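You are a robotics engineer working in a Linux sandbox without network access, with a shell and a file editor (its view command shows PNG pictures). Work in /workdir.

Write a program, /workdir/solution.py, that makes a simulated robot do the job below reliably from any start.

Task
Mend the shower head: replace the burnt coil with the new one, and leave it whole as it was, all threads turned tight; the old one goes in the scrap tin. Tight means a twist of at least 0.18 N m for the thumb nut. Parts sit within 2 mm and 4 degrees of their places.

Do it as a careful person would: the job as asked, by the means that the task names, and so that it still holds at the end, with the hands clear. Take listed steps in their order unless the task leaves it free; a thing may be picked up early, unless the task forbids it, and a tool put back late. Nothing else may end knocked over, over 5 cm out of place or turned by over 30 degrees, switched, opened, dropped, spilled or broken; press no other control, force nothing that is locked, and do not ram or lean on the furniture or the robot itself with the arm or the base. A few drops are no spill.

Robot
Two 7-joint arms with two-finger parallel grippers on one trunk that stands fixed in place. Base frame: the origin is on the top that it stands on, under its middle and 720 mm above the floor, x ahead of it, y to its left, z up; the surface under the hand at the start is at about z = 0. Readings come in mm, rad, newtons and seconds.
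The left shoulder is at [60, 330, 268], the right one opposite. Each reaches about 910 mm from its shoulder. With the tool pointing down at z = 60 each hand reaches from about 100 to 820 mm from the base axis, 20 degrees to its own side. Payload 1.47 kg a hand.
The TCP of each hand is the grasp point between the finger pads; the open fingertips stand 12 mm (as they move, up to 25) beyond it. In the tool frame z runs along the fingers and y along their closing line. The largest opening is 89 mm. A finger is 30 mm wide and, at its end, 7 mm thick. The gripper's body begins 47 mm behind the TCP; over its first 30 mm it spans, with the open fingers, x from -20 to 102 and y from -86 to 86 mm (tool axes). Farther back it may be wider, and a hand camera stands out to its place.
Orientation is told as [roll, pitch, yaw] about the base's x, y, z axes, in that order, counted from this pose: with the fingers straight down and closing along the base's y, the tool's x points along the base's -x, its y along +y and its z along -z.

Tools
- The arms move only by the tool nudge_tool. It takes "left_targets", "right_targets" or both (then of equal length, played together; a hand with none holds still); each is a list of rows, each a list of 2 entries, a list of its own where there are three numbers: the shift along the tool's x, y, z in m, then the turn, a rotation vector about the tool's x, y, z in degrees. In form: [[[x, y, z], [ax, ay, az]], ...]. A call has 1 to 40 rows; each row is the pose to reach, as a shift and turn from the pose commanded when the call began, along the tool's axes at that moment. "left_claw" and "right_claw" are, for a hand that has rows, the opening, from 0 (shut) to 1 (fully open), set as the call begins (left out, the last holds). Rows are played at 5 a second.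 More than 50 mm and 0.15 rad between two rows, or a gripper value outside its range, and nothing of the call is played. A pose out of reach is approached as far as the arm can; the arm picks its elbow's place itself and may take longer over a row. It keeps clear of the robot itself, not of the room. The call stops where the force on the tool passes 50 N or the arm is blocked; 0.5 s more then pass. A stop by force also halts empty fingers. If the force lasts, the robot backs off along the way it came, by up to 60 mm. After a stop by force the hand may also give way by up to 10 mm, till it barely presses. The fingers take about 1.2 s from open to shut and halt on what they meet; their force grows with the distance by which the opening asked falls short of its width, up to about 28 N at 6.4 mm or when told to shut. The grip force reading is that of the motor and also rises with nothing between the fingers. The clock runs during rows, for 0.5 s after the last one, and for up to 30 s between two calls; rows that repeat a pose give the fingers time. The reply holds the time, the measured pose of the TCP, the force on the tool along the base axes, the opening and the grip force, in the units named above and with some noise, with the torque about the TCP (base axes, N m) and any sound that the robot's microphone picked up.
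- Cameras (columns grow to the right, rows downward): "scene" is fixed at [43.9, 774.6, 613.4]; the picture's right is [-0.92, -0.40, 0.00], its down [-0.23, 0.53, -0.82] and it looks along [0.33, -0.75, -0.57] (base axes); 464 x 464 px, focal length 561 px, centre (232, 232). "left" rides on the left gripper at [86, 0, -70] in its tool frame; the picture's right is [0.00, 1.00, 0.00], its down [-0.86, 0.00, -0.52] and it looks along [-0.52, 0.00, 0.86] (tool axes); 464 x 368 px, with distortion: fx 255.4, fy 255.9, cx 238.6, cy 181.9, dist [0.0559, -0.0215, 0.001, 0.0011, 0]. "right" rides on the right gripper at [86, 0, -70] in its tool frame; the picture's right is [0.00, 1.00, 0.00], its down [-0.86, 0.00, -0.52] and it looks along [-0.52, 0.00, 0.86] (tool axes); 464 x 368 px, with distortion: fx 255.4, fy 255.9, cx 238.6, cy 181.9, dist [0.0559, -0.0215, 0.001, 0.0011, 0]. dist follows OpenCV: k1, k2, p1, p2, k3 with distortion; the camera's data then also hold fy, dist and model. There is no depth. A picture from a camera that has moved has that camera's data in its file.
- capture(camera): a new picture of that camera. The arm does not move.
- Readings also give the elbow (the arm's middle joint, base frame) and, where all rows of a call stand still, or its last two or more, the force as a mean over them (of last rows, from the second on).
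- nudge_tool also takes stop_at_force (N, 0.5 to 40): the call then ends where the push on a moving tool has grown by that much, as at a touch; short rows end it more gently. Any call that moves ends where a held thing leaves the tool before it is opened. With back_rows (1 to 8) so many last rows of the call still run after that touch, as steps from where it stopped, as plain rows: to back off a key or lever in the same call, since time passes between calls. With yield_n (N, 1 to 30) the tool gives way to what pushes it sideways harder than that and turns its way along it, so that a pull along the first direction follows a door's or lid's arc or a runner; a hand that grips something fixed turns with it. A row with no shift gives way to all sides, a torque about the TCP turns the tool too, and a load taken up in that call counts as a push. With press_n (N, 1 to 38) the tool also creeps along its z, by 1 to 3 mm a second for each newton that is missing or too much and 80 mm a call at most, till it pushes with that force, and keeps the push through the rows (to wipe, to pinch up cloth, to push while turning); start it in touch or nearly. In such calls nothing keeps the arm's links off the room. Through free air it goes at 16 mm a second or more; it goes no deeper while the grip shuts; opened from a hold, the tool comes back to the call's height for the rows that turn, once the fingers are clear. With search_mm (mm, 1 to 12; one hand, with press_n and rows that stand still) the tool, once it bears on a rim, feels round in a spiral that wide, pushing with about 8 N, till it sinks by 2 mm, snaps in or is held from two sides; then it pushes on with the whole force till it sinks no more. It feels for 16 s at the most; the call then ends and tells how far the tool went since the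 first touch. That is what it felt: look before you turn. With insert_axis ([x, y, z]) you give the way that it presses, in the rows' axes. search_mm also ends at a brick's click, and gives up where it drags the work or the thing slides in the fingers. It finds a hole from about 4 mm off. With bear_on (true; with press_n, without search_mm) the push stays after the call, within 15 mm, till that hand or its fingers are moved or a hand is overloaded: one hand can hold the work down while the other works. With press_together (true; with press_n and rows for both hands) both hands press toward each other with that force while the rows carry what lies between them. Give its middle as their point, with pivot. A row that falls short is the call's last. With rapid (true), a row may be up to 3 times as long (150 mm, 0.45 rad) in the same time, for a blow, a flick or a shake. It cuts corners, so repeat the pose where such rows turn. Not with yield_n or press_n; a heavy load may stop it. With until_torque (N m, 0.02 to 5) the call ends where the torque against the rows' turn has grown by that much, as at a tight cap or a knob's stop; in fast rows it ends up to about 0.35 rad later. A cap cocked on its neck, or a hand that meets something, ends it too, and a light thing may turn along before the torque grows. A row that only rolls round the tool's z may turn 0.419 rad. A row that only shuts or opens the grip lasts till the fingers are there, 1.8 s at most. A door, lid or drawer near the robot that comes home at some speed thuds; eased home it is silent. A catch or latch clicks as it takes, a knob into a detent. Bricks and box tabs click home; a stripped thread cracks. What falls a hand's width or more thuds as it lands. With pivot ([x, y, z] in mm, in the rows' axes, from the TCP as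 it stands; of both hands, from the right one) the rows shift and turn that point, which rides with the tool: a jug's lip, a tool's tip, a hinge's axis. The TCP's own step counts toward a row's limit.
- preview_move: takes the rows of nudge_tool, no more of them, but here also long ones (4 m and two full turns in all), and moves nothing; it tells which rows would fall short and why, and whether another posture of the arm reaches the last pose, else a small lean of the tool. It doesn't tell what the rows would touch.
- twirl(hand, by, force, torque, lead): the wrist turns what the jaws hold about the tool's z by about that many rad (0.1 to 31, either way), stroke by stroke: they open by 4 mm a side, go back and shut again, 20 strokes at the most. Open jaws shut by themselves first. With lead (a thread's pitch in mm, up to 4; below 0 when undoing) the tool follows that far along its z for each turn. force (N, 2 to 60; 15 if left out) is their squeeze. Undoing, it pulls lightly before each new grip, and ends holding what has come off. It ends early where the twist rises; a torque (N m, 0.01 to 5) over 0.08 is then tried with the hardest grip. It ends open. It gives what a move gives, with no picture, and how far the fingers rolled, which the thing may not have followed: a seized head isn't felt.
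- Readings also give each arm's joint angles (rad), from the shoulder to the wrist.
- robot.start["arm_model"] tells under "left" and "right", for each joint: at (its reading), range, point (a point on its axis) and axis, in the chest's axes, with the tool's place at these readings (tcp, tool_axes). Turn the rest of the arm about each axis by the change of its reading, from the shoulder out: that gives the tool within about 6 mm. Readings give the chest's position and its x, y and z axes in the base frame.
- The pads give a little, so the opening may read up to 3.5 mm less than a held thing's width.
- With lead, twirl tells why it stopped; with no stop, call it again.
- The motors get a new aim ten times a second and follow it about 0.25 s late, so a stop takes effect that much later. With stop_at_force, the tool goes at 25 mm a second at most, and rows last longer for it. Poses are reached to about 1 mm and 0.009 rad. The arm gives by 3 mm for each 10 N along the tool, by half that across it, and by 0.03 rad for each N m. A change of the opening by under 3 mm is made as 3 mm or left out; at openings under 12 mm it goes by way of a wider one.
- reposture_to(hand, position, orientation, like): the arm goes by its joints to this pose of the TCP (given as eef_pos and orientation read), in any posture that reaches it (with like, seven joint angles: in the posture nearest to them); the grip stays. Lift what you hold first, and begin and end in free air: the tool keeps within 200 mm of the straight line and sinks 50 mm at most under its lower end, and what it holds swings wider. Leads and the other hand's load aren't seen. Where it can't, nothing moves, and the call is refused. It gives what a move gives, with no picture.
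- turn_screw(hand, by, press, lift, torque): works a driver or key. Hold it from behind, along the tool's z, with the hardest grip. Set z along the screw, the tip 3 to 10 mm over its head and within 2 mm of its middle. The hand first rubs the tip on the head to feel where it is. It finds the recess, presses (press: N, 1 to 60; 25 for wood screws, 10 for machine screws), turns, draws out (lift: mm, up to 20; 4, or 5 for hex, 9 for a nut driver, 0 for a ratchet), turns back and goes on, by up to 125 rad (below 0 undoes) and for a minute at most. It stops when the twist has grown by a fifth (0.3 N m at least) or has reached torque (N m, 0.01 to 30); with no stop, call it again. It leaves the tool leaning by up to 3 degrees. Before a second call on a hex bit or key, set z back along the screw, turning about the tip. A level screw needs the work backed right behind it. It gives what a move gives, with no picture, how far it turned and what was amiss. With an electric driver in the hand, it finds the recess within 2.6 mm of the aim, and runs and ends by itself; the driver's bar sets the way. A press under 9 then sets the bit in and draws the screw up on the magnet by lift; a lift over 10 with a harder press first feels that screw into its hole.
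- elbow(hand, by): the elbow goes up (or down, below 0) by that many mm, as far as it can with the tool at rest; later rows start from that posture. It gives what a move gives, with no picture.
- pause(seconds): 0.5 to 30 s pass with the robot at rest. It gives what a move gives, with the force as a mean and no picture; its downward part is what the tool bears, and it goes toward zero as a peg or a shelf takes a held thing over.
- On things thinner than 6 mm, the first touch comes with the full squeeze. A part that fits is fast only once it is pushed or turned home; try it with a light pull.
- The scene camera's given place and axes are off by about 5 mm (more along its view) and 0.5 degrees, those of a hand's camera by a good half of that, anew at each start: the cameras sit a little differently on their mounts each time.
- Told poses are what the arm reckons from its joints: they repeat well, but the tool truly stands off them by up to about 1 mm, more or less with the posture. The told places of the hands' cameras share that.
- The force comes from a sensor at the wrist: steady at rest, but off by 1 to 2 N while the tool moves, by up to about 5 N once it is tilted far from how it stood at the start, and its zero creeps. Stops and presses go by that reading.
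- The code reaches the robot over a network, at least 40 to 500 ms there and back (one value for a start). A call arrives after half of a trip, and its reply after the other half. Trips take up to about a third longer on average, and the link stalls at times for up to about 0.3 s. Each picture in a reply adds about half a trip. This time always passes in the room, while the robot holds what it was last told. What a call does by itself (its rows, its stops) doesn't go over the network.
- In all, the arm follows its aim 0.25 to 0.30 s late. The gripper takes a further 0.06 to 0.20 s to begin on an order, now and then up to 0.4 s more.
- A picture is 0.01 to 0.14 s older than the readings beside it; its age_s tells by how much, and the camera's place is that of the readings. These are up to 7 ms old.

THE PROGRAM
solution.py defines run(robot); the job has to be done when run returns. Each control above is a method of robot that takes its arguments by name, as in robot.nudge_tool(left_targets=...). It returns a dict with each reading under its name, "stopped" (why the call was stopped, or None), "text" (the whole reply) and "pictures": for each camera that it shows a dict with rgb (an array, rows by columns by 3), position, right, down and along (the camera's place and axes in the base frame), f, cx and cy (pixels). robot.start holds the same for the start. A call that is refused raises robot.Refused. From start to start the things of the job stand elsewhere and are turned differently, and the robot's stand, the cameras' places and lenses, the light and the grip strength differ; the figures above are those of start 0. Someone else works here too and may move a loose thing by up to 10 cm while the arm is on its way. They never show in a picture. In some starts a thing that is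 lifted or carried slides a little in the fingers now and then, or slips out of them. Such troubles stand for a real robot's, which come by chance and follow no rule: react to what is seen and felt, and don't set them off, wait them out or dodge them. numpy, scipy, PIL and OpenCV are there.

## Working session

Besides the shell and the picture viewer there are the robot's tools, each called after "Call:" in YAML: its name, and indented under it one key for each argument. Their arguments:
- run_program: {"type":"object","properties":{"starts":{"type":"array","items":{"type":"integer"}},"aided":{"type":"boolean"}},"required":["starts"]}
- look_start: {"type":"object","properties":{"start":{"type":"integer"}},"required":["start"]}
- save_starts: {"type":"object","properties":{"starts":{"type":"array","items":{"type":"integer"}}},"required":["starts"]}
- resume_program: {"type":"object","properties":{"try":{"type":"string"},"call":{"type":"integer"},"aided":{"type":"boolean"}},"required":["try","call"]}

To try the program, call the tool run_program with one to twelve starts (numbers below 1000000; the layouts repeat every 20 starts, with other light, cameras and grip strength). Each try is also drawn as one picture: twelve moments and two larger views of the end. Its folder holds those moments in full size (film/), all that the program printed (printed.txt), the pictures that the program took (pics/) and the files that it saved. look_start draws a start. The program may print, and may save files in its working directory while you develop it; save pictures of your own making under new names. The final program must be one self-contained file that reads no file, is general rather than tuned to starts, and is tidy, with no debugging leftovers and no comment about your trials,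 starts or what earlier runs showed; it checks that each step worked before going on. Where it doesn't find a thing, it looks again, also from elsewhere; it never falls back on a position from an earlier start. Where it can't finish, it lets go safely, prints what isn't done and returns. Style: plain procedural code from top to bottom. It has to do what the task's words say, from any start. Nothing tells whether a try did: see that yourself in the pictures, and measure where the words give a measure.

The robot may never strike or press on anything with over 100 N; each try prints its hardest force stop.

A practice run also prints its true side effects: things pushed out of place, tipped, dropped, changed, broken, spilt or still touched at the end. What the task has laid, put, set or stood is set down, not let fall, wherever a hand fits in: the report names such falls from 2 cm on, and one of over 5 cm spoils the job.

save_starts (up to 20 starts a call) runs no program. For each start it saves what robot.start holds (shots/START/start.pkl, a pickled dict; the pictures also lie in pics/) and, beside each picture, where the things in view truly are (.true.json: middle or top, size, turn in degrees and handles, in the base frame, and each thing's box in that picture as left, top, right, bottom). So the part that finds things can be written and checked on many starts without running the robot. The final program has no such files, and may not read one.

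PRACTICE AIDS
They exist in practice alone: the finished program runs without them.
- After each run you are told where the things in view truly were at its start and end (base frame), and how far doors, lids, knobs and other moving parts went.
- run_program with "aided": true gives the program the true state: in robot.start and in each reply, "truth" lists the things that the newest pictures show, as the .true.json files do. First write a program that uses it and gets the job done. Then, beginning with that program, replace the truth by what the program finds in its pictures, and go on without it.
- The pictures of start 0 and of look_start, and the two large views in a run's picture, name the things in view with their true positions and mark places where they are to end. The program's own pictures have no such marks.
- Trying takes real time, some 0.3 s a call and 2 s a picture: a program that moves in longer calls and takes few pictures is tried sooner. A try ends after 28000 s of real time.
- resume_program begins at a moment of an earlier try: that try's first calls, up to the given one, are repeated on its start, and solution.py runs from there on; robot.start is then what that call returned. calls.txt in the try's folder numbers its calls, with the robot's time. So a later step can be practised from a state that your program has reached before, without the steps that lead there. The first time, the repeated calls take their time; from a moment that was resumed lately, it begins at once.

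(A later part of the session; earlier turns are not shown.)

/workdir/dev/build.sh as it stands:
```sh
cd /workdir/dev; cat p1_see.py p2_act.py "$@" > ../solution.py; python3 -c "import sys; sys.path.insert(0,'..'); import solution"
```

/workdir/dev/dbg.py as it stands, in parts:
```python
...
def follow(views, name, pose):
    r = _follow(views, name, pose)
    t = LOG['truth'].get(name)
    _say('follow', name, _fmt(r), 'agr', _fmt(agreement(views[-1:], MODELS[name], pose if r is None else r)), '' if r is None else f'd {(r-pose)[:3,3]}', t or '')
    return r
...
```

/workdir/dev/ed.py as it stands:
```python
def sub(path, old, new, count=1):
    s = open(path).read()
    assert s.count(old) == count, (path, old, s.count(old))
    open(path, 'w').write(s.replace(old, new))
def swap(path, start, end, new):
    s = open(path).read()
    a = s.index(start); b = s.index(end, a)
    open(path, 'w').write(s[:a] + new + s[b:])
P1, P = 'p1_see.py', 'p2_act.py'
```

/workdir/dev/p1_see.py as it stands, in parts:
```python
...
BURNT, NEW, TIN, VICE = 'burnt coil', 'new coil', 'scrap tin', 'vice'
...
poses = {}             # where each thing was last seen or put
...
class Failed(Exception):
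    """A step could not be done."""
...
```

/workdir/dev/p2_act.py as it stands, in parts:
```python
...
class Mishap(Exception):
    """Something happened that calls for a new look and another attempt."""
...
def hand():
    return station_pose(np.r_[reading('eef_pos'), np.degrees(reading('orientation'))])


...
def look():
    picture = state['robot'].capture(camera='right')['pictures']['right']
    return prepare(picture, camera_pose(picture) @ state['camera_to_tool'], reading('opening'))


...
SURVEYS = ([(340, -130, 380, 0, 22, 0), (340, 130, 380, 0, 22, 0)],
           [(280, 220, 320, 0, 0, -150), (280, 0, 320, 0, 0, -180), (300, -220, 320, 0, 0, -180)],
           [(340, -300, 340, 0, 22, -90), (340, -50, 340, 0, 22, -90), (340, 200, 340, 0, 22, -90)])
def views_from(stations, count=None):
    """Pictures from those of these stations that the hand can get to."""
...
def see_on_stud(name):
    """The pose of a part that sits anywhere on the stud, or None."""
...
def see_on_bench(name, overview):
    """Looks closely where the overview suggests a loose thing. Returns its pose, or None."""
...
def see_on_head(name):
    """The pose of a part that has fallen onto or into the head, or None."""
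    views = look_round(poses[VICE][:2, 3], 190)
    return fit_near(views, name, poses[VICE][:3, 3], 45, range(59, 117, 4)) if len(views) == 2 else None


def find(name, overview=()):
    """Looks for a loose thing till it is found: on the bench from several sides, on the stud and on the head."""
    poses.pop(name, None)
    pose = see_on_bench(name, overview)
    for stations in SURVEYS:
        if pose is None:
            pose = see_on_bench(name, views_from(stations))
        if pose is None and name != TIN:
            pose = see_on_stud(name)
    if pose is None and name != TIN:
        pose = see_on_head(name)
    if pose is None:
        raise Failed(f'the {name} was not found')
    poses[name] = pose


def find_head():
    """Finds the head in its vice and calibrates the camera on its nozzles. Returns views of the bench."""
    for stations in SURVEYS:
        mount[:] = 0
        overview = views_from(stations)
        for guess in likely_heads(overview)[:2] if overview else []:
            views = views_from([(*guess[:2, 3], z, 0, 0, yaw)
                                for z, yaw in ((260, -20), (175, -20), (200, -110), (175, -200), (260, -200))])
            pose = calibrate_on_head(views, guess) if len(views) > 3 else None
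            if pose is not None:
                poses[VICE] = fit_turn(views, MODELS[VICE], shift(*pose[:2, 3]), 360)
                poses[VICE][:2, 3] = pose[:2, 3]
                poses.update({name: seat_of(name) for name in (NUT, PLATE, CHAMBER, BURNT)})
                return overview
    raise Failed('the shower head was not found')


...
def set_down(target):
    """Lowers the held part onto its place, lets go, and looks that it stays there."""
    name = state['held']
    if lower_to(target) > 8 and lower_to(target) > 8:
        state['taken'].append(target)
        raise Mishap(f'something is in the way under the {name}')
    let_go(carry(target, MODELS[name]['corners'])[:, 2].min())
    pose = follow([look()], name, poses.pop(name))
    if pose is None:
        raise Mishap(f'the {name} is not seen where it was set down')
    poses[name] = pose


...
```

Call:
run_program:
  starts: [82,90,84,102,110,81,83,85,86,87,93,99]
  aided: true

```text
start 82: the program ran to its end; ended at 770 s after 349 calls; force stops 0; side effects: none; picture: runs/028_start82/film.png
truly, at the start (base frame, mm): spray plate middle [225.0, -160.0, 103.0], turned -90.0 degrees; new coil middle [114.0, 33.0, 17.0], turned -71.0 degrees; thumb nut middle [225.0, -160.0, 137.0], turned -90.0 degrees; scrap tin top [230.0, 245.0, 13.0], turned -90.0 degrees; shower head leaflet middle [545.0, -32.0, 133.0], turned -92.0 degrees; shower repair board middle [285.0, 10.0, 5.0], turned -90.0 degrees; scrap tin middle [230.0, 245.0, 23.0], turned -90.0 degrees; shower head body middle [249.0, -190.0, 74.0], turned -90.0 degrees; yellow t-shirt middle [285.0, -532.0, 38.0], its own corners (two of the hem, then the upper outer ends) [[287.0, -605.0, 1.0], [277.0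, -544.0, 1.0], [371.0, -477.0, 1.0], [205.0, -586.0, 1.0]], the middle of its top edge [287.0, -452.0, 12.0], 18% lying open
truly, at the end (base frame, mm): spray plate middle [225.0, -160.0, 103.0], turned -90.0 degrees; thumb nut middle [225.0, -160.0, 137.0], turned 33.0 degrees; burnt coil middle [231.0, 245.0, 31.0], turned -88.0 degrees; scrap tin top [230.0, 245.0, 13.0], turned -90.0 degrees; shower head body middle [249.0, -190.0, 74.0], turned -90.0 degrees; shower repair board middle [285.0, 10.0, 5.0], turned -90.0 degrees; shower head leaflet middle [545.0, -32.0, 133.0], turned -92.0 degrees
The shower head is mended.
END clock 769.8 calls 349

start 90: the program ran to its end; ended at 845 s after 392 calls; force stops 0; side effects: none; picture: runs/028_start90/film.png
truly, at the start (base frame, mm): spray plate middle [275.0, -210.0, 103.0], turned -90.0 degrees; new coil middle [169.0, 82.0, 16.0], turned -117.0 degrees; thumb nut middle [275.0, -210.0, 137.0], turned -90.0 degrees; scrap tin top [241.0, 180.0, 13.0], turned -81.0 degrees; shower head leaflet middle [606.0, -26.0, 133.0], turned -87.0 degrees; shower repair board middle [335.0, -40.0, 5.0], turned -90.0 degrees; yellow t-shirt middle [335.0, -582.0, 38.0], its own corners (two of the hem, then the upper outer ends) [[337.0, -655.0, 1.0], [327.0, -594.0, 1.0], [421.0, -527.0, 1.0], [255.0, -636.0, 1.0]], the middle of its top edge [337.0, -502.0, 12.0], 18% lying open; shower head body middle [299.0, -240.0, 74.0], turned -90.0 degrees; scrap tin middle [241.0, 180.0, 23.0], turned -81.0 degrees
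truly, at the end (base frame, mm): spray plate middle [276.0, -210.0, 103.0], turned -89.0 degrees; thumb nut middle [275.0, -210.0, 137.0], turned 37.0 degrees; burnt coil middle [240.0, 181.0, 31.0], turned -88.0 degrees; scrap tin top [241.0, 180.0, 13.0], turned -81.0 degrees; shower head body middle [299.0, -240.0, 74.0], turned -90.0 degrees; shower repair board middle [335.0, -40.0, 5.0], turned -90.0 degrees; shower head leaflet middle [606.0, -26.0, 133.0], turned -87.0 degrees
trying again: the new coil slipped out of the fingers
The shower head is mended.
END clock 844.6 calls 392

start 84: the program ran to its end; ended at 795 s after 327 calls; force stops 0; side effects: none; picture: runs/028_start84/film.png
truly, at the start (base frame, mm): spray plate middle [275.0, -160.0, 103.0], turned -90.0 degrees; new coil middle [190.0, -23.0, 24.0], turned 31.0 degrees; thumb nut middle [275.0, -160.0, 137.0], turned -90.0 degrees; scrap tin top [280.0, 245.0, 13.0], turned -90.0 degrees; shower head body middle [299.0, -190.0, 74.0], turned -90.0 degrees; shower head leaflet middle [608.0, 18.0, 133.0], turned -88.0 degrees; shower repair board middle [335.0, 10.0, 5.0], turned -90.0 degrees; yellow t-shirt middle [335.0, -532.0, 38.0], its own corners (two of the hem, then the upper outer ends) [[337.0, -605.0, 1.0], [327.0, -544.0, 1.0], [421.0, -477.0, 1.0], [255.0, -586.0, 1.0]], the middle of its top edge [337.0, -452.0, 12.0], 18% lying open; scrap tin middle [280.0, 245.0, 23.0], turned -90.0 degrees
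truly, at the end (base frame, mm): spray plate middle [276.0, -160.0, 103.0], turned -90.0 degrees; thumb nut middle [275.0, -160.0, 137.0], turned 32.0 degrees; burnt coil middle [281.0, 245.0, 31.0], turned -88.0 degrees; scrap tin top [280.0, 245.0, 13.0], turned -90.0 degrees; shower head body middle [299.0, -190.0, 74.0], turned -90.0 degrees; shower repair board middle [335.0, 10.0, 5.0], turned -90.0 degrees; shower head leaflet middle [608.0, 18.0, 133.0], turned -88.0 degrees
The shower head is mended.
END clock 795.0 calls 327

start 102: the program ran to its end; ended at 770 s after 338 calls; force stops 0; side effects: none; picture: runs/028_start102/film.png
truly, at the start (base frame, mm): spray plate middle [225.0, -160.0, 103.0], turned -90.0 degrees; new coil middle [114.0, 33.0, 17.0], turned -71.0 degrees; thumb nut middle [225.0, -160.0, 137.0], turned -90.0 degrees; scrap tin top [230.0, 245.0, 13.0], turned -90.0 degrees; shower head leaflet middle [545.0, -32.0, 133.0], turned -92.0 degrees; shower repair board middle [285.0, 10.0, 5.0], turned -90.0 degrees; scrap tin middle [230.0, 245.0, 23.0], turned -90.0 degrees; shower head body middle [249.0, -190.0, 74.0], turned -90.0 degrees
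truly, at the end (base frame, mm): spray plate middle [225.0, -160.0, 103.0], turned -94.0 degrees; thumb nut middle [225.0, -160.0, 137.0], turned 28.0 degrees; burnt coil middle [230.0, 246.0, 31.0], turned -88.0 degrees; scrap tin top [230.0, 245.0, 13.0], turned -90.0 degrees; shower head body middle [249.0, -190.0, 74.0], turned -90.0 degrees; shower repair board middle [285.0, 10.0, 5.0], turned -90.0 degrees; shower head leaflet middle [545.0, -32.0, 133.0], turned -92.0 degrees
The shower head is mended.
END clock 770.1 calls 338

start 110: the program ran to its end; ended at 730 s after 358 calls; force stops 0; side effects: none; picture: runs/028_start110/film.png
truly, at the start (base frame, mm): spray plate middle [275.0, -210.0, 103.0], turned -90.0 degrees; new coil middle [169.0, 82.0, 16.0], turned -117.0 degrees; thumb nut middle [275.0, -210.0, 137.0], turned -90.0 degrees; scrap tin top [241.0, 180.0, 13.0], turned -81.0 degrees; shower head leaflet middle [606.0, -26.0, 133.0], turned -87.0 degrees; shower repair board middle [335.0, -40.0, 5.0], turned -90.0 degrees; scrap tin middle [241.0, 180.0, 23.0], turned -81.0 degrees; shower head body middle [299.0, -240.0, 74.0], turned -90.0 degrees
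truly, at the end (base frame, mm): spray plate middle [275.0, -211.0, 103.0], turned -90.0 degrees; thumb nut middle [275.0, -210.0, 137.0], turned 125.0 degrees; burnt coil middle [242.0, 182.0, 31.0], turned -88.0 degrees; scrap tin top [241.0, 180.0, 13.0], turned -81.0 degrees; shower head body middle [299.0, -240.0, 74.0], turned -90.0 degrees; shower repair board middle [335.0, -40.0, 5.0], turned -90.0 degrees; shower head leaflet middle [606.0, -26.0, 133.0], turned -87.0 degrees
The shower head is mended.
END clock 729.5 calls 358

start 81: the program ran to its end; ended at 765 s after 294 calls; force stops 0; side effects: none; picture: runs/028_start81/film.png
truly, at the start (base frame, mm): spray plate middle [225.0, -160.0, 103.0], turned -90.0 degrees; new coil middle [196.0, 55.0, 27.0], turned -76.0 degrees; thumb nut middle [225.0, -160.0, 137.0], turned -90.0 degrees; scrap tin top [230.0, 245.0, 13.0], turned -90.0 degrees; shower head leaflet middle [564.0, 99.0, 133.0], turned -90.0 degrees; shower head body middle [249.0, -190.0, 74.0], turned -90.0 degrees; shower repair board middle [285.0, 10.0, 5.0], turned -90.0 degrees
truly, at the end (base frame, mm): spray plate middle [224.0, -159.0, 103.0], turned -90.0 degrees; thumb nut middle [225.0, -160.0, 137.0], turned 32.0 degrees; burnt coil middle [230.0, 246.0, 31.0], turned -87.0 degrees; scrap tin top [230.0, 245.0, 13.0], turned -90.0 degrees; shower head body middle [249.0, -190.0, 74.0], turned -90.0 degrees; shower repair board middle [285.0, 10.0, 5.0], turned -90.0 degrees
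The shower head is mended.
END clock 765.2 calls 294

start 83: the program ran to its end; ended at 692 s after 286 calls; force stops 0; side effects: none; picture: runs/028_start83/film.png
truly, at the start (base frame, mm): spray plate middle [225.0, -160.0, 103.0], turned -90.0 degrees; new coil middle [227.0, -18.0, 27.0], turned 77.0 degrees; thumb nut middle [225.0, -160.0, 137.0], turned -90.0 degrees; scrap tin top [230.0, 245.0, 13.0], turned -90.0 degrees; shower head leaflet middle [557.0, 117.0, 133.0], turned -91.0 degrees; shower head body middle [249.0, -190.0, 74.0], turned -90.0 degrees; shower repair board middle [285.0, 10.0, 5.0], turned -90.0 degrees; scrap tin middle [230.0, 245.0, 23.0], turned -90.0 degrees
truly, at the end (base frame, mm): spray plate middle [224.0, -160.0, 103.0], turned -90.0 degrees; thumb nut middle [225.0, -160.0, 137.0], turned -67.0 degrees; burnt coil middle [230.0, 246.0, 31.0], turned -89.0 degrees; scrap tin top [230.0, 245.0, 13.0], turned -90.0 degrees; shower head body middle [249.0, -190.0, 74.0], turned -90.0 degrees; shower repair board middle [285.0, 10.0, 5.0], turned -90.0 degrees
The shower head is mended.
END clock 691.7 calls 286

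start 85: the program ran to its end; ended at 735 s after 320 calls; force stops 0; side effects: none; picture: runs/028_start85/film.png
truly, at the start (base frame, mm): spray plate middle [225.0, -160.0, 103.0], turned -90.0 degrees; new coil middle [224.0, 24.0, 27.0], turned -54.0 degrees; thumb nut middle [225.0, -160.0, 137.0], turned -90.0 degrees; scrap tin top [230.0, 245.0, 13.0], turned -90.0 degrees; shower head body middle [249.0, -190.0, 74.0], turned -90.0 degrees; shower repair board middle [285.0, 10.0, 5.0], turned -90.0 degrees; shower head leaflet middle [559.0, -63.0, 133.0], turned -92.0 degrees; yellow t-shirt middle [285.0, -532.0, 38.0], its own corners (two of the hem, then the upper outer ends) [[287.0, -605.0, 1.0], [277.0, -544.0, 1.0], [371.0, -477.0, 1.0], [205.0, -586.0, 1.0]], the middle of its top edge [287.0, -452.0, 12.0], 18% lying open
truly, at the end (base frame, mm): spray plate middle [224.0, -160.0, 103.0], turned -90.0 degrees; new coil middle [225.0, -160.0, 87.0], turned -88.0 degrees; thumb nut middle [225.0, -160.0, 137.0], turned 36.0 degrees; burnt coil middle [231.0, 246.0, 31.0], turned -87.0 degrees; scrap tin top [230.0, 245.0, 13.0], turned -90.0 degrees; shower head body middle [249.0, -190.0, 74.0], turned -90.0 degrees; shower repair board middle [285.0, 10.0, 5.0], turned -90.0 degrees; shower head leaflet middle [559.0, -63.0, 133.0], turned -92.0 degrees
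trying again: the new coil is not where it was
The shower head is mended.
END clock 735.4 calls 320

start 86: the program ran to its end; ended at 812 s after 417 calls; force stops 0; side effects: none; picture: runs/028_start86/film.png
truly, at the start (base frame, mm): spray plate middle [225.0, -160.0, 103.0], turned -90.0 degrees; new coil middle [169.0, 118.0, 27.0], turned 137.0 degrees; thumb nut middle [225.0, -160.0, 137.0], turned -90.0 degrees; scrap tin top [230.0, 245.0, 13.0], turned -90.0 degrees; shower head leaflet middle [554.0, -17.0, 133.0], turned -87.0 degrees; shower head body middle [249.0, -190.0, 74.0], turned -90.0 degrees; shower repair board middle [285.0, 10.0, 5.0], turned -90.0 degrees; scrap tin middle [230.0, 245.0, 23.0], turned -90.0 degrees
truly, at the end (base frame, mm): spray plate middle [226.0, -159.0, 103.0], turned -90.0 degrees; thumb nut middle [225.0, -160.0, 137.0], turned -67.0 degrees; burnt coil middle [231.0, 245.0, 31.0], turned -88.0 degrees; scrap tin top [230.0, 245.0, 13.0], turned -90.0 degrees; shower head body middle [249.0, -190.0, 74.0], turned -90.0 degrees; shower repair board middle [285.0, 10.0, 5.0], turned -90.0 degrees; shower head leaflet middle [554.0, -17.0, 133.0], turned -87.0 degrees
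trying again: the burnt coil slipped out of the fingers
trying again: the new coil slipped out of the fingers
trying again: the spray plate slipped out of the fingers
The shower head is mended.
END clock 811.9 calls 417

start 87: the program ran to its end; ended at 721 s after 295 calls; force stops 0; side effects: none; picture: runs/028_start87/film.png
truly, at the start (base frame, mm): spray plate middle [225.0, -160.0, 103.0], turned -90.0 degrees; new coil middle [165.0, -23.0, 27.0], turned 7.0 degrees; thumb nut middle [225.0, -160.0, 137.0], turned -90.0 degrees; scrap tin top [230.0, 245.0, 13.0], turned -90.0 degrees; shower head body middle [249.0, -190.0, 74.0], turned -90.0 degrees; shower head leaflet middle [574.0, 10.0, 133.0], turned -91.0 degrees; yellow t-shirt middle [285.0, -532.0, 38.0], its own corners (two of the hem, then the upper outer ends) [[287.0, -605.0, 1.0], [277.0, -544.0, 1.0], [371.0, -477.0, 1.0], [205.0, -586.0, 1.0]], the middle of its top edge [287.0, -452.0, 12.0], 18% lying open; shower repair board middle [285.0, 10.0, 5.0], turned -90.0 degrees
truly, at the end (base frame, mm): spray plate middle [224.0, -161.0, 103.0], turned -89.0 degrees; thumb nut middle [225.0, -160.0, 137.0], turned 42.0 degrees; burnt coil middle [231.0, 247.0, 31.0], turned -88.0 degrees; scrap tin top [230.0, 245.0, 13.0], turned -90.0 degrees; shower head body middle [249.0, -190.0, 74.0], turned -90.0 degrees; shower repair board middle [285.0, 10.0, 5.0], turned -90.0 degrees; shower head leaflet middle [574.0, 10.0, 133.0], turned -91.0 degrees
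trying again: the heating chamber is not where it was
The shower head is mended.
END clock 721.1 calls 295

start 93: the program ran to its end; ended at 696 s after 300 calls; force stops 0; side effects: none; picture: runs/028_start93/film.png
truly, at the start (base frame, mm): spray plate middle [225.0, -260.0, 103.0], turned -90.0 degrees; new coil middle [168.0, 0.0, 27.0], turned 135.0 degrees; thumb nut middle [225.0, -260.0, 137.0], turned -90.0 degrees; scrap tin top [188.0, 134.0, 13.0], turned 63.0 degrees; shower head leaflet middle [546.0, -143.0, 133.0], turned -90.0 degrees; yellow t-shirt middle [285.0, -632.0, 38.0], its own corners (two of the hem, then the upper outer ends) [[287.0, -705.0, 1.0], [277.0, -644.0, 1.0], [371.0, -577.0, 1.0], [205.0, -686.0, 1.0]], the middle of its top edge [287.0, -552.0, 12.0], 18% lying open; shower repair board middle [285.0, -90.0, 5.0], turned -90.0 degrees; shower head body middle [249.0, -290.0, 74.0], turned -90.0 degrees
truly, at the end (base frame, mm): spray plate middle [224.0, -259.0, 103.0], turned -90.0 degrees; thumb nut middle [225.0, -260.0, 137.0], turned 36.0 degrees; burnt coil middle [188.0, 136.0, 31.0], turned -88.0 degrees; scrap tin top [188.0, 134.0, 13.0], turned 63.0 degrees; shower head body middle [249.0, -290.0, 74.0], turned -90.0 degrees; shower repair board middle [285.0, -90.0, 5.0], turned -90.0 degrees; shower head leaflet middle [546.0, -143.0, 133.0], turned -90.0 degrees
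The shower head is mended.
END clock 695.3 calls 300

start 99: the program ran to its end; ended at 766 s after 348 calls; force stops 0; side effects: none; picture: runs/028_start99/film.png
truly, at the start (base frame, mm): spray plate middle [225.0, -160.0, 103.0], turned -90.0 degrees; new coil middle [179.0, 74.0, 27.0], turned 111.0 degrees; thumb nut middle [225.0, -160.0, 137.0], turned -90.0 degrees; scrap tin top [230.0, 245.0, 13.0], turned -90.0 degrees; shower head leaflet middle [563.0, -12.0, 133.0], turned -86.0 degrees; shower repair board middle [285.0, 10.0, 5.0], turned -90.0 degrees; shower head body middle [249.0, -190.0, 74.0], turned -90.0 degrees; scrap tin middle [230.0, 245.0, 23.0], turned -90.0 degrees
truly, at the end (base frame, mm): spray plate middle [225.0, -159.0, 103.0], turned -90.0 degrees; thumb nut middle [225.0, -160.0, 137.0], turned -70.0 degrees; burnt coil middle [230.0, 247.0, 31.0], turned -88.0 degrees; scrap tin top [230.0, 245.0, 13.0], turned -90.0 degrees; shower head body middle [249.0, -190.0, 74.0], turned -90.0 degrees; shower repair board middle [285.0, 10.0, 5.0], turned -90.0 degrees; shower head leaflet middle [563.0, -12.0, 133.0], turned -86.0 degrees
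trying again: the burnt coil slipped out of the fingers
The shower head is mended.
END clock 766.4 calls 348
```

```bash
cd /workdir/runs && for s in 90 86 99; do echo == $s; grep -B5 -A7 "slipped out" 028_start$s/log.txt | cut -c1-250; done
```

```text
== 90
 70   98.2   follow new coil <[350.8 -59.1  25.2] h-136.1 t89.6> agr 0.60 d [-0.5 -0.8 -0.4] ([338.0, -46.0, 25.0], -135.0, 90)
 70   98.2   inhand new coil mid [-8.3 -0.5 20.2] d [ 0. -0. -0.] rot [-0.  0.  0.] score 0.64 op 34.5 est [338.1 -46.3  25.3] ([338.0, -46.0, 25.0], -135.0, 90)
 71   99.9  > park
 71   99.9   > bring [998] 25
 73   99.9    . nudge {} [326.6, -35.3, 108.8] F [-0.2, -0.1, -0.1] op 0.0 stopped in row 2 (right hand): the held thing left the tool; the commanded pose is now the 
 73  102.3  PRINT trying again: the new coil slipped out of the fingers
 73  102.3  > recover
 75  105.4  > find new coil
 87  120.9   fit_near [2] new coil [341.4 -45.   21.6] = <[353.2 -58.2  25.7] h-132.5 t90.2>
 87  120.9  > grasp new coil
 90  123.4   follow new coil <[353.  -57.9  25.1] h-132.4 t89.7> agr 0.71 d [-0.3  0.3 -0.6] ([339.0, -46.0, 25.0], -132.0, 90)
 92  126.3   follow new coil <[353.2 -58.   24.9] h-132.2 t89.8> agr 0.71 d [ 0.2 -0.1 -0.1] ([339.0, -46.0, 25.0], -132.0, 90)
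 94  129.0   follow new coil <[352.7 -57.8  25.2] h-132.2 t89.7> agr 0.63 d [-0.5  0.2  0.3] ([339.0, -46.0, 25.0], -132.0, 90)
== 86
130  341.8   follow burnt coil <[ 225.4 -159.9   69. ] h89.6 t0.0> agr 0.38 d [ 0.1 -0.  -0. ] ([225.0, -160.0, 87.0], -90.0, 0)
130  341.8   inhand burnt coil mid [-0.6 -0.2 21.4] d [-0.2  0.  -0.1] rot [-0.2 -0.9 -0. ] score 0.43 op 32.7 est [ 225.2 -160.    87.1] ([225.0, -160.0, 87.0], -90.0, 0)
130  341.8  > take_off_stud burnt coil
131  341.8   . nudge {} [225.5, -159.7, 124.4] F [0.1, -0.1, -0.1] op 32.7  ['heard: pop']
132  344.6   . nudge {} [225.2, -160.4, 182.0] F [0.3, 0.0, 0.2] op 0.0 stopped in row 9 (right hand): the held thing left the tool; the commanded pose is now the 
132  346.8  PRINT trying again: the burnt coil slipped out of the fingers
132  346.8  > recover
134  349.6  > find burnt coil
146  368.2   fit_near [2] burnt coil [ 307.7 -339.5   21.6] = None
147  368.2   preview right hand would fall short: row 3, 4 (row 3: the arm would meet the robot's body; short by 92.0 mm and 0.454 rad; no clear posture reaches the last p
148  368.2   preview right hand would fall short: row 3, 4 (row 3: the arm would meet the robot's body; short by 58.0 mm and 0.0 rad; no clear posture reaches the last pos
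149  368.2   preview right hand would fall short: row 5, 6 (row 5: the arm would meet the robot's body; short by 33.0 mm and 0.332 rad; no clear posture reaches the last p
150  368.2   preview right hand would fall short: row 3, 4 (row 3: the arm would meet the robot's body; short by 107.0 mm and 0.506 rad; no clear posture reaches the last 
--
222  420.8   follow new coil <[169.2 118.    9. ] h137.2 t0.0> agr 0.59 d [0.  0.4 0. ] ([169.0, 118.0, 27.0], 137.0, 0)
224  423.4   follow new coil <[169.1 117.9   9. ] h137.2 t0.0> agr 0.51 d [-0.1 -0.1  0. ] ([169.0, 118.0, 27.0], 137.0, 0)
230  428.5   follow new coil <[168.6 118.1   9. ] h135.6 t0.0> agr 0.48 d [-0.6  0.2  0. ] ([169.0, 118.0, 27.0], 137.0, 0)
230  428.5   inhand new coil mid [-0.6 -0.4 21.8] d [-1.1  0.1  0.5] rot [-0.  -1.8  0.8] score 0.58 op 32.7 est [168.1 117.1  26.5] ([169.0, 118.0, 27.0], 137.0, 0)
231  428.5  . nudge {} [168.7, 117.9, 73.3] F [0.1, -0.2, 0.3] op 0.3 stopped in row 3 (right hand): the held thing left the tool; the commanded pose is now the 
231  430.3  PRINT trying again: the new coil slipped out of the fingers
231  430.3  > recover
233  433.1  > find new coil
245  448.9   fit_near [2] new coil [166.7 117.6  22.5] = <[169.2 116.9   9. ] h136.7 t0.0>
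245  448.9  > grasp new coil
248  452.9   follow new coil <[169.2 116.8   9. ] h136.6 t0.0> agr 0.60 d [ 0.  -0.1  0. ] ([169.0, 117.0, 27.0], 137.0, 0)
250  455.6   follow new coil <[168.7 117.1   9. ] h136.7 t0.0> agr 0.55 d [-0.5  0.3  0. ] ([169.0, 117.0, 27.0], 137.0, 0)
252  458.2   follow new coil <[168.9 117.2   9. ] h137.2 t0.0> agr 0.53 d [0.2 0.1 0. ] ([169.0, 117.0, 27.0], 137.0, 0)
--
329  551.3   inhand spray plate mid [-0.8 -0.2 37.3] d [-0.1  0.   0.2] rot [-0.2 -0.   0.2] score 0.54 op 40.0 est [278.3  43.3  34.3] ([278.0, 43.0, 35.0], -90.0, 0)
330  553.0  > refit
330  553.0   > slide_onto_stud
330  553.0    > bring [4] 41.10
332  553.0     . nudge {} [278.1, 43.4, 186.2] F [0.3, 0.1, 0.0] op 0.0 stopped in row 4 (right hand): the held thing left the tool; the commanded pose is now the 
332  554.3  PRINT trying again: the spray plate slipped out of the fingers
332  554.3  > recover
334  557.1  > find spray plate
346  569.9   fit_near [2] spray plate [279.2  46.8  30. ] = <[278.9  45.3   9. ] h-0.2 t0.0>
346  569.9  > grasp spray plate
349  573.2   follow spray plate <[278.8  45.7   9. ] h-0.2 t0.0> agr 0.70 d [-0.1  0.3 -0. ] ([279.0, 46.0, 35.0], -91.0, 0)
351  575.8   follow spray plate <[278.8  45.6   9. ] h-0.2 t0.0> agr 0.64 d [-0. -0. -0.] ([279.0, 46.0, 35.0], -91.0, 0)
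353  578.5   follow spray plate <[278.8  45.7   9. ] h-0.2 t0.0> agr 0.46 d [-0.   0.1 -0. ] ([279.0, 46.0, 35.0], -91.0, 0)
== 99
126  344.2   follow burnt coil <[ 225.  -160.3   69. ] h91.2 t0.0> agr 0.48 d [0.1 0.  0. ] ([225.0, -160.0, 87.0], -90.0, 0)
126  344.2   inhand burnt coil mid [ 0.1  0.5 22. ] d [ 0.1 -0.  -0.4] rot [-0.2 -0.5  0.3] score 0.53 op 32.8 est [ 225.1 -160.3   87.4] ([225.0, -160.0, 87.0], -90.0, 0)
126  344.2  > take_off_stud burnt coil
127  344.2   . nudge {} [225.3, -159.9, 124.9] F [-0.7, -0.3, -1.1] op 32.8  ['heard: pop']
128  347.1   . nudge {} [224.3, -159.8, 188.8] F [-0.1, 0.0, -0.4] op 0.0 stopped in row 9 (right hand): the held thing left the tool; the commanded pose is now the 
128  349.4  PRINT trying again: the burnt coil slipped out of the fingers
128  349.4  > recover
130  352.4  > find burnt coil
142  371.8   fit_near [2] burnt coil [ 302.7 -340.    21.6] = None
143  371.8   preview right hand would fall short: row 3, 4 (row 3: the arm would meet the robot's body; short by 93.0 mm and 0.471 rad; no clear posture reaches the last p
144  371.8   preview right hand would fall short: row 3, 4 (row 3: the arm would meet the robot's body; short by 59.0 mm and 0.0 rad; no clear posture reaches the last pos
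145  371.8   preview right hand would fall short: row 5, 6 (row 5: the arm would meet the robot's body; short by 37.0 mm and 0.367 rad; no clear posture reaches the last p
146  371.8   preview right hand would fall short: row 3, 4 (row 3: the arm would meet the robot's body; short by 105.0 mm and 0.506 rad; no clear posture reaches the last 
```

```bash
cd /workdir/runs && for s in 82 90 102 110; do echo == $s; grep -A6 "bring = .* t1[0-9]\.[0-9]>" 028_start$s/log.txt | cut -c1-200 | head -5; awk '$6>40' 028_start$s/joints.txt | tail -2 | head -1; done; echo; sed -n '/slipped/,$p' 028_start99/log.txt | grep -v preview | head -16 | cut -c1-200; grep -l "leant" 028*/log.txt
```

```text
== 82
 89  109.6   bring = <[357.4 -51.2  13.8] h70.3 t16.6>
 91  111.1    . nudge {'stop_at_force': 3} [353.5, -47.4, 49.9] F [-0.6, 0.9, -1.4] op 33.8 touch 
 91  113.5   lower_to <[357.4 -51.2  13.8] h70.3 t16.6> = 1.01
 94  116.0   follow new coil <[358.6 -50.7   9. ] h126.3 t0.0> agr 0.82 d [1.8 0.1 0. ] ([358.0, -51.0, 27.0], 63.0, 0)
 94  116.0 > handle thumb nut park
   92   354   -47    50    -1    48   132    20    32    48   126   -66    81   159
== 90
110  149.5   bring = <[ 396.1 -111.9   11.9] h32.0 t16.7>
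112  151.0    . nudge {'stop_at_force': 3} [394.1, -108.8, 49.0] F [-0.6, -0.2, 0.3] op 34.5 touch 
112  153.3   lower_to <[ 396.1 -111.9   11.9] h32.0 t16.7> = -0.03
115  155.8   follow new coil <[ 395.8 -112.2    9. ] h32.8 t0.0> agr 0.87 d [-1.3 -0.   0. ] ([396.0, -112.0, 27.0], 32.0, 0)
115  155.8 > handle thumb nut park
  113   394  -109    49     0    48   122   -57   -54   111   133     9    46   106
== 102
 83  105.4   bring = <[345.1 -62.6  13.9] h68.8 t16.7>
 85  106.9    . nudge {'stop_at_force': 3} [342.2, -59.4, 51.2] F [-0.8, -0.2, 0.9] op 33.9 touch 
 85  109.4   lower_to <[345.1 -62.6  13.9] h68.8 t16.7> = 0.17
 88  111.8   follow new coil <[346.3 -61.5   9. ] h29.8 t0.0> agr 0.86 d [1.4 1.4 0. ] ([347.0, -62.0, 27.0], 59.0, 0)
 88  111.8 > handle thumb nut park
   86   342   -59    51     0    48   132   -46   -51   112   135     4    46   110
== 110
 83  103.4   bring = <[ 395.5 -111.6   11.8] h31.9 t15.7>
 84  103.4    . nudge {'stop_at_force': 4} [393.1, -107.9, 58.8] F [-1.1, 0.6, -1.4] op 34.0  ['head pan, tilt: [-0.045, 1.059]']
 85  105.1    . nudge {'stop_at_force': 3} [393.4, -107.2, 49.7] F [-1.6, 0.4, -0.1] op 34.0 touch ['head pan, tilt: [-0.045, 1.059]']
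 85  107.4   lower_to <[ 395.5 -111.6   11.8] h31.9 t15.7> = 0.65
 86  107.4   . nudge {'right_claw': 0.5910112359550562} [393.4, -107.3, 49.7] F [-1.4, 0.4, -0.4] op 52.4  ['head pan, tilt: [-0.045, 1.059]']
   86   393  -107    50    -0    48   122   -65   -40   119   133   -13    47   123

128  349.4  PRINT trying again: the burnt coil slipped out of the fingers
128  349.4  > recover
130  352.4  > find burnt coil
142  371.8   fit_near [2] burnt coil [ 302.7 -340.    21.6] = None
175  386.3   fit_near [2] burnt coil [118.3 203.5  21.6] = None
181  394.2   see_on_stud burnt coil = <[ 224.9 -160.2   70.3] h87.8 t0.0>
181  394.2  > grasp burnt coil
184  395.8   follow burnt coil <[ 224.8 -160.1   70.3] h87.4 t0.0> agr 0.56 d [-0.   0.1 -0. ] ([225.0, -160.0, 88.0], -92.0, 0)
186  398.6   follow burnt coil <[ 224.8 -160.1   70.3] h87.7 t0.0> agr 0.65 d [ 0. -0. -0.] ([225.0, -160.0, 88.0], -92.0, 0)
188  401.5   follow burnt coil <[ 224.9 -160.2   70.3] h87.9 t0.0> agr 0.50 d [ 0.1 -0.1 -0. ] ([225.0, -160.0, 88.0], -92.0, 0)
191  404.4   follow burnt coil <[ 224.8 -160.1   70.3] h88.1 t0.0> agr 0.46 d [-0.1  0.1  0. ] ([225.0, -160.0, 88.0], -92.0, 0)
191  404.4   inhand burnt coil mid [ 0.1  0.4 21.8] d [-0.3  0.   0.1] rot [-0.1 -0.6 -0.3] score 0.51 op 32.8 est [ 224.5 -160.2   88.2] ([225.0, -160.0, 88.0], -92.0, 0)
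191  404.4  > take_off_stud burnt coil
193  409.6  > scrap
193  409.6   > bring [15] 50
198  414.9    inhand burnt coil mid [-0.2  0.4 21.9] d [-0.3 -0.   0.2] rot [ 0.  -0.2  0.2] score 0.66 op 32.8 est [229.  246.1  80.9] ([229.0, 246.0, 82.0], -88.0, 0)
```

View /workdir/runs/028_start86/film.png

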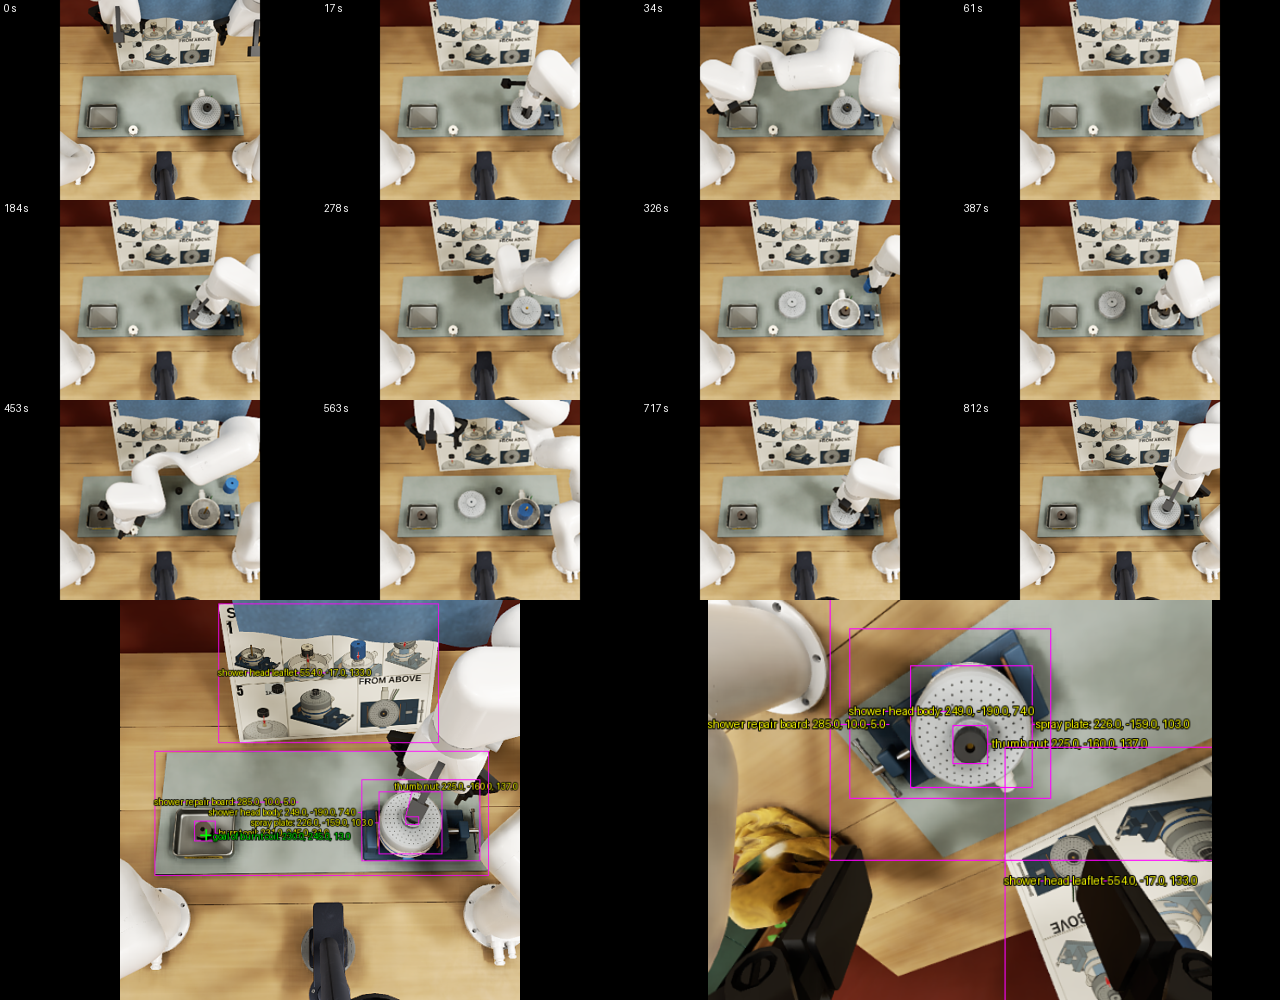

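```bash
cd /workdir/dev && python3 - <<'EOF'
from ed import *
sub(P, '''    pose = follow([look()], name, poses.pop(name))
    if pose is None:
        raise Mishap(f'the {name} is not seen where it was set down')
    poses[name] = pose
''', '''    if follow([look()], name, poses[name]) is None:
        del poses[name]
        raise Mishap(f'the {name} is not seen where it was set down')
''')
swap(P, 'def find(name, overview=()):', 'def find_head():', '''def find(name, overview=()):
    """Looks for a loose thing till it is found: on the bench from several sides, on the stud and on the head."""
    poses.pop(name, None)
    lost_over_head = not overview and name != TIN and norm((hand() - poses[VICE])[:2, 3]) < 30
    pose = see_on_stud(name) if lost_over_head else see_on_bench(name, overview)
    for stations in SURVEYS:
        if pose is None:
            pose = see_on_bench(name, views_from(stations))
    if pose is None and name != TIN:
        pose = see_on_stud(name)
    if pose is None and name != TIN:
        pose = see_on_head(name)
    if pose is None:
        raise Failed(f'the {name} was not found')
    poses[name] = pose


''')
EOF
bash build.sh dbg.py slip.py
```

```text
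(no output)
```

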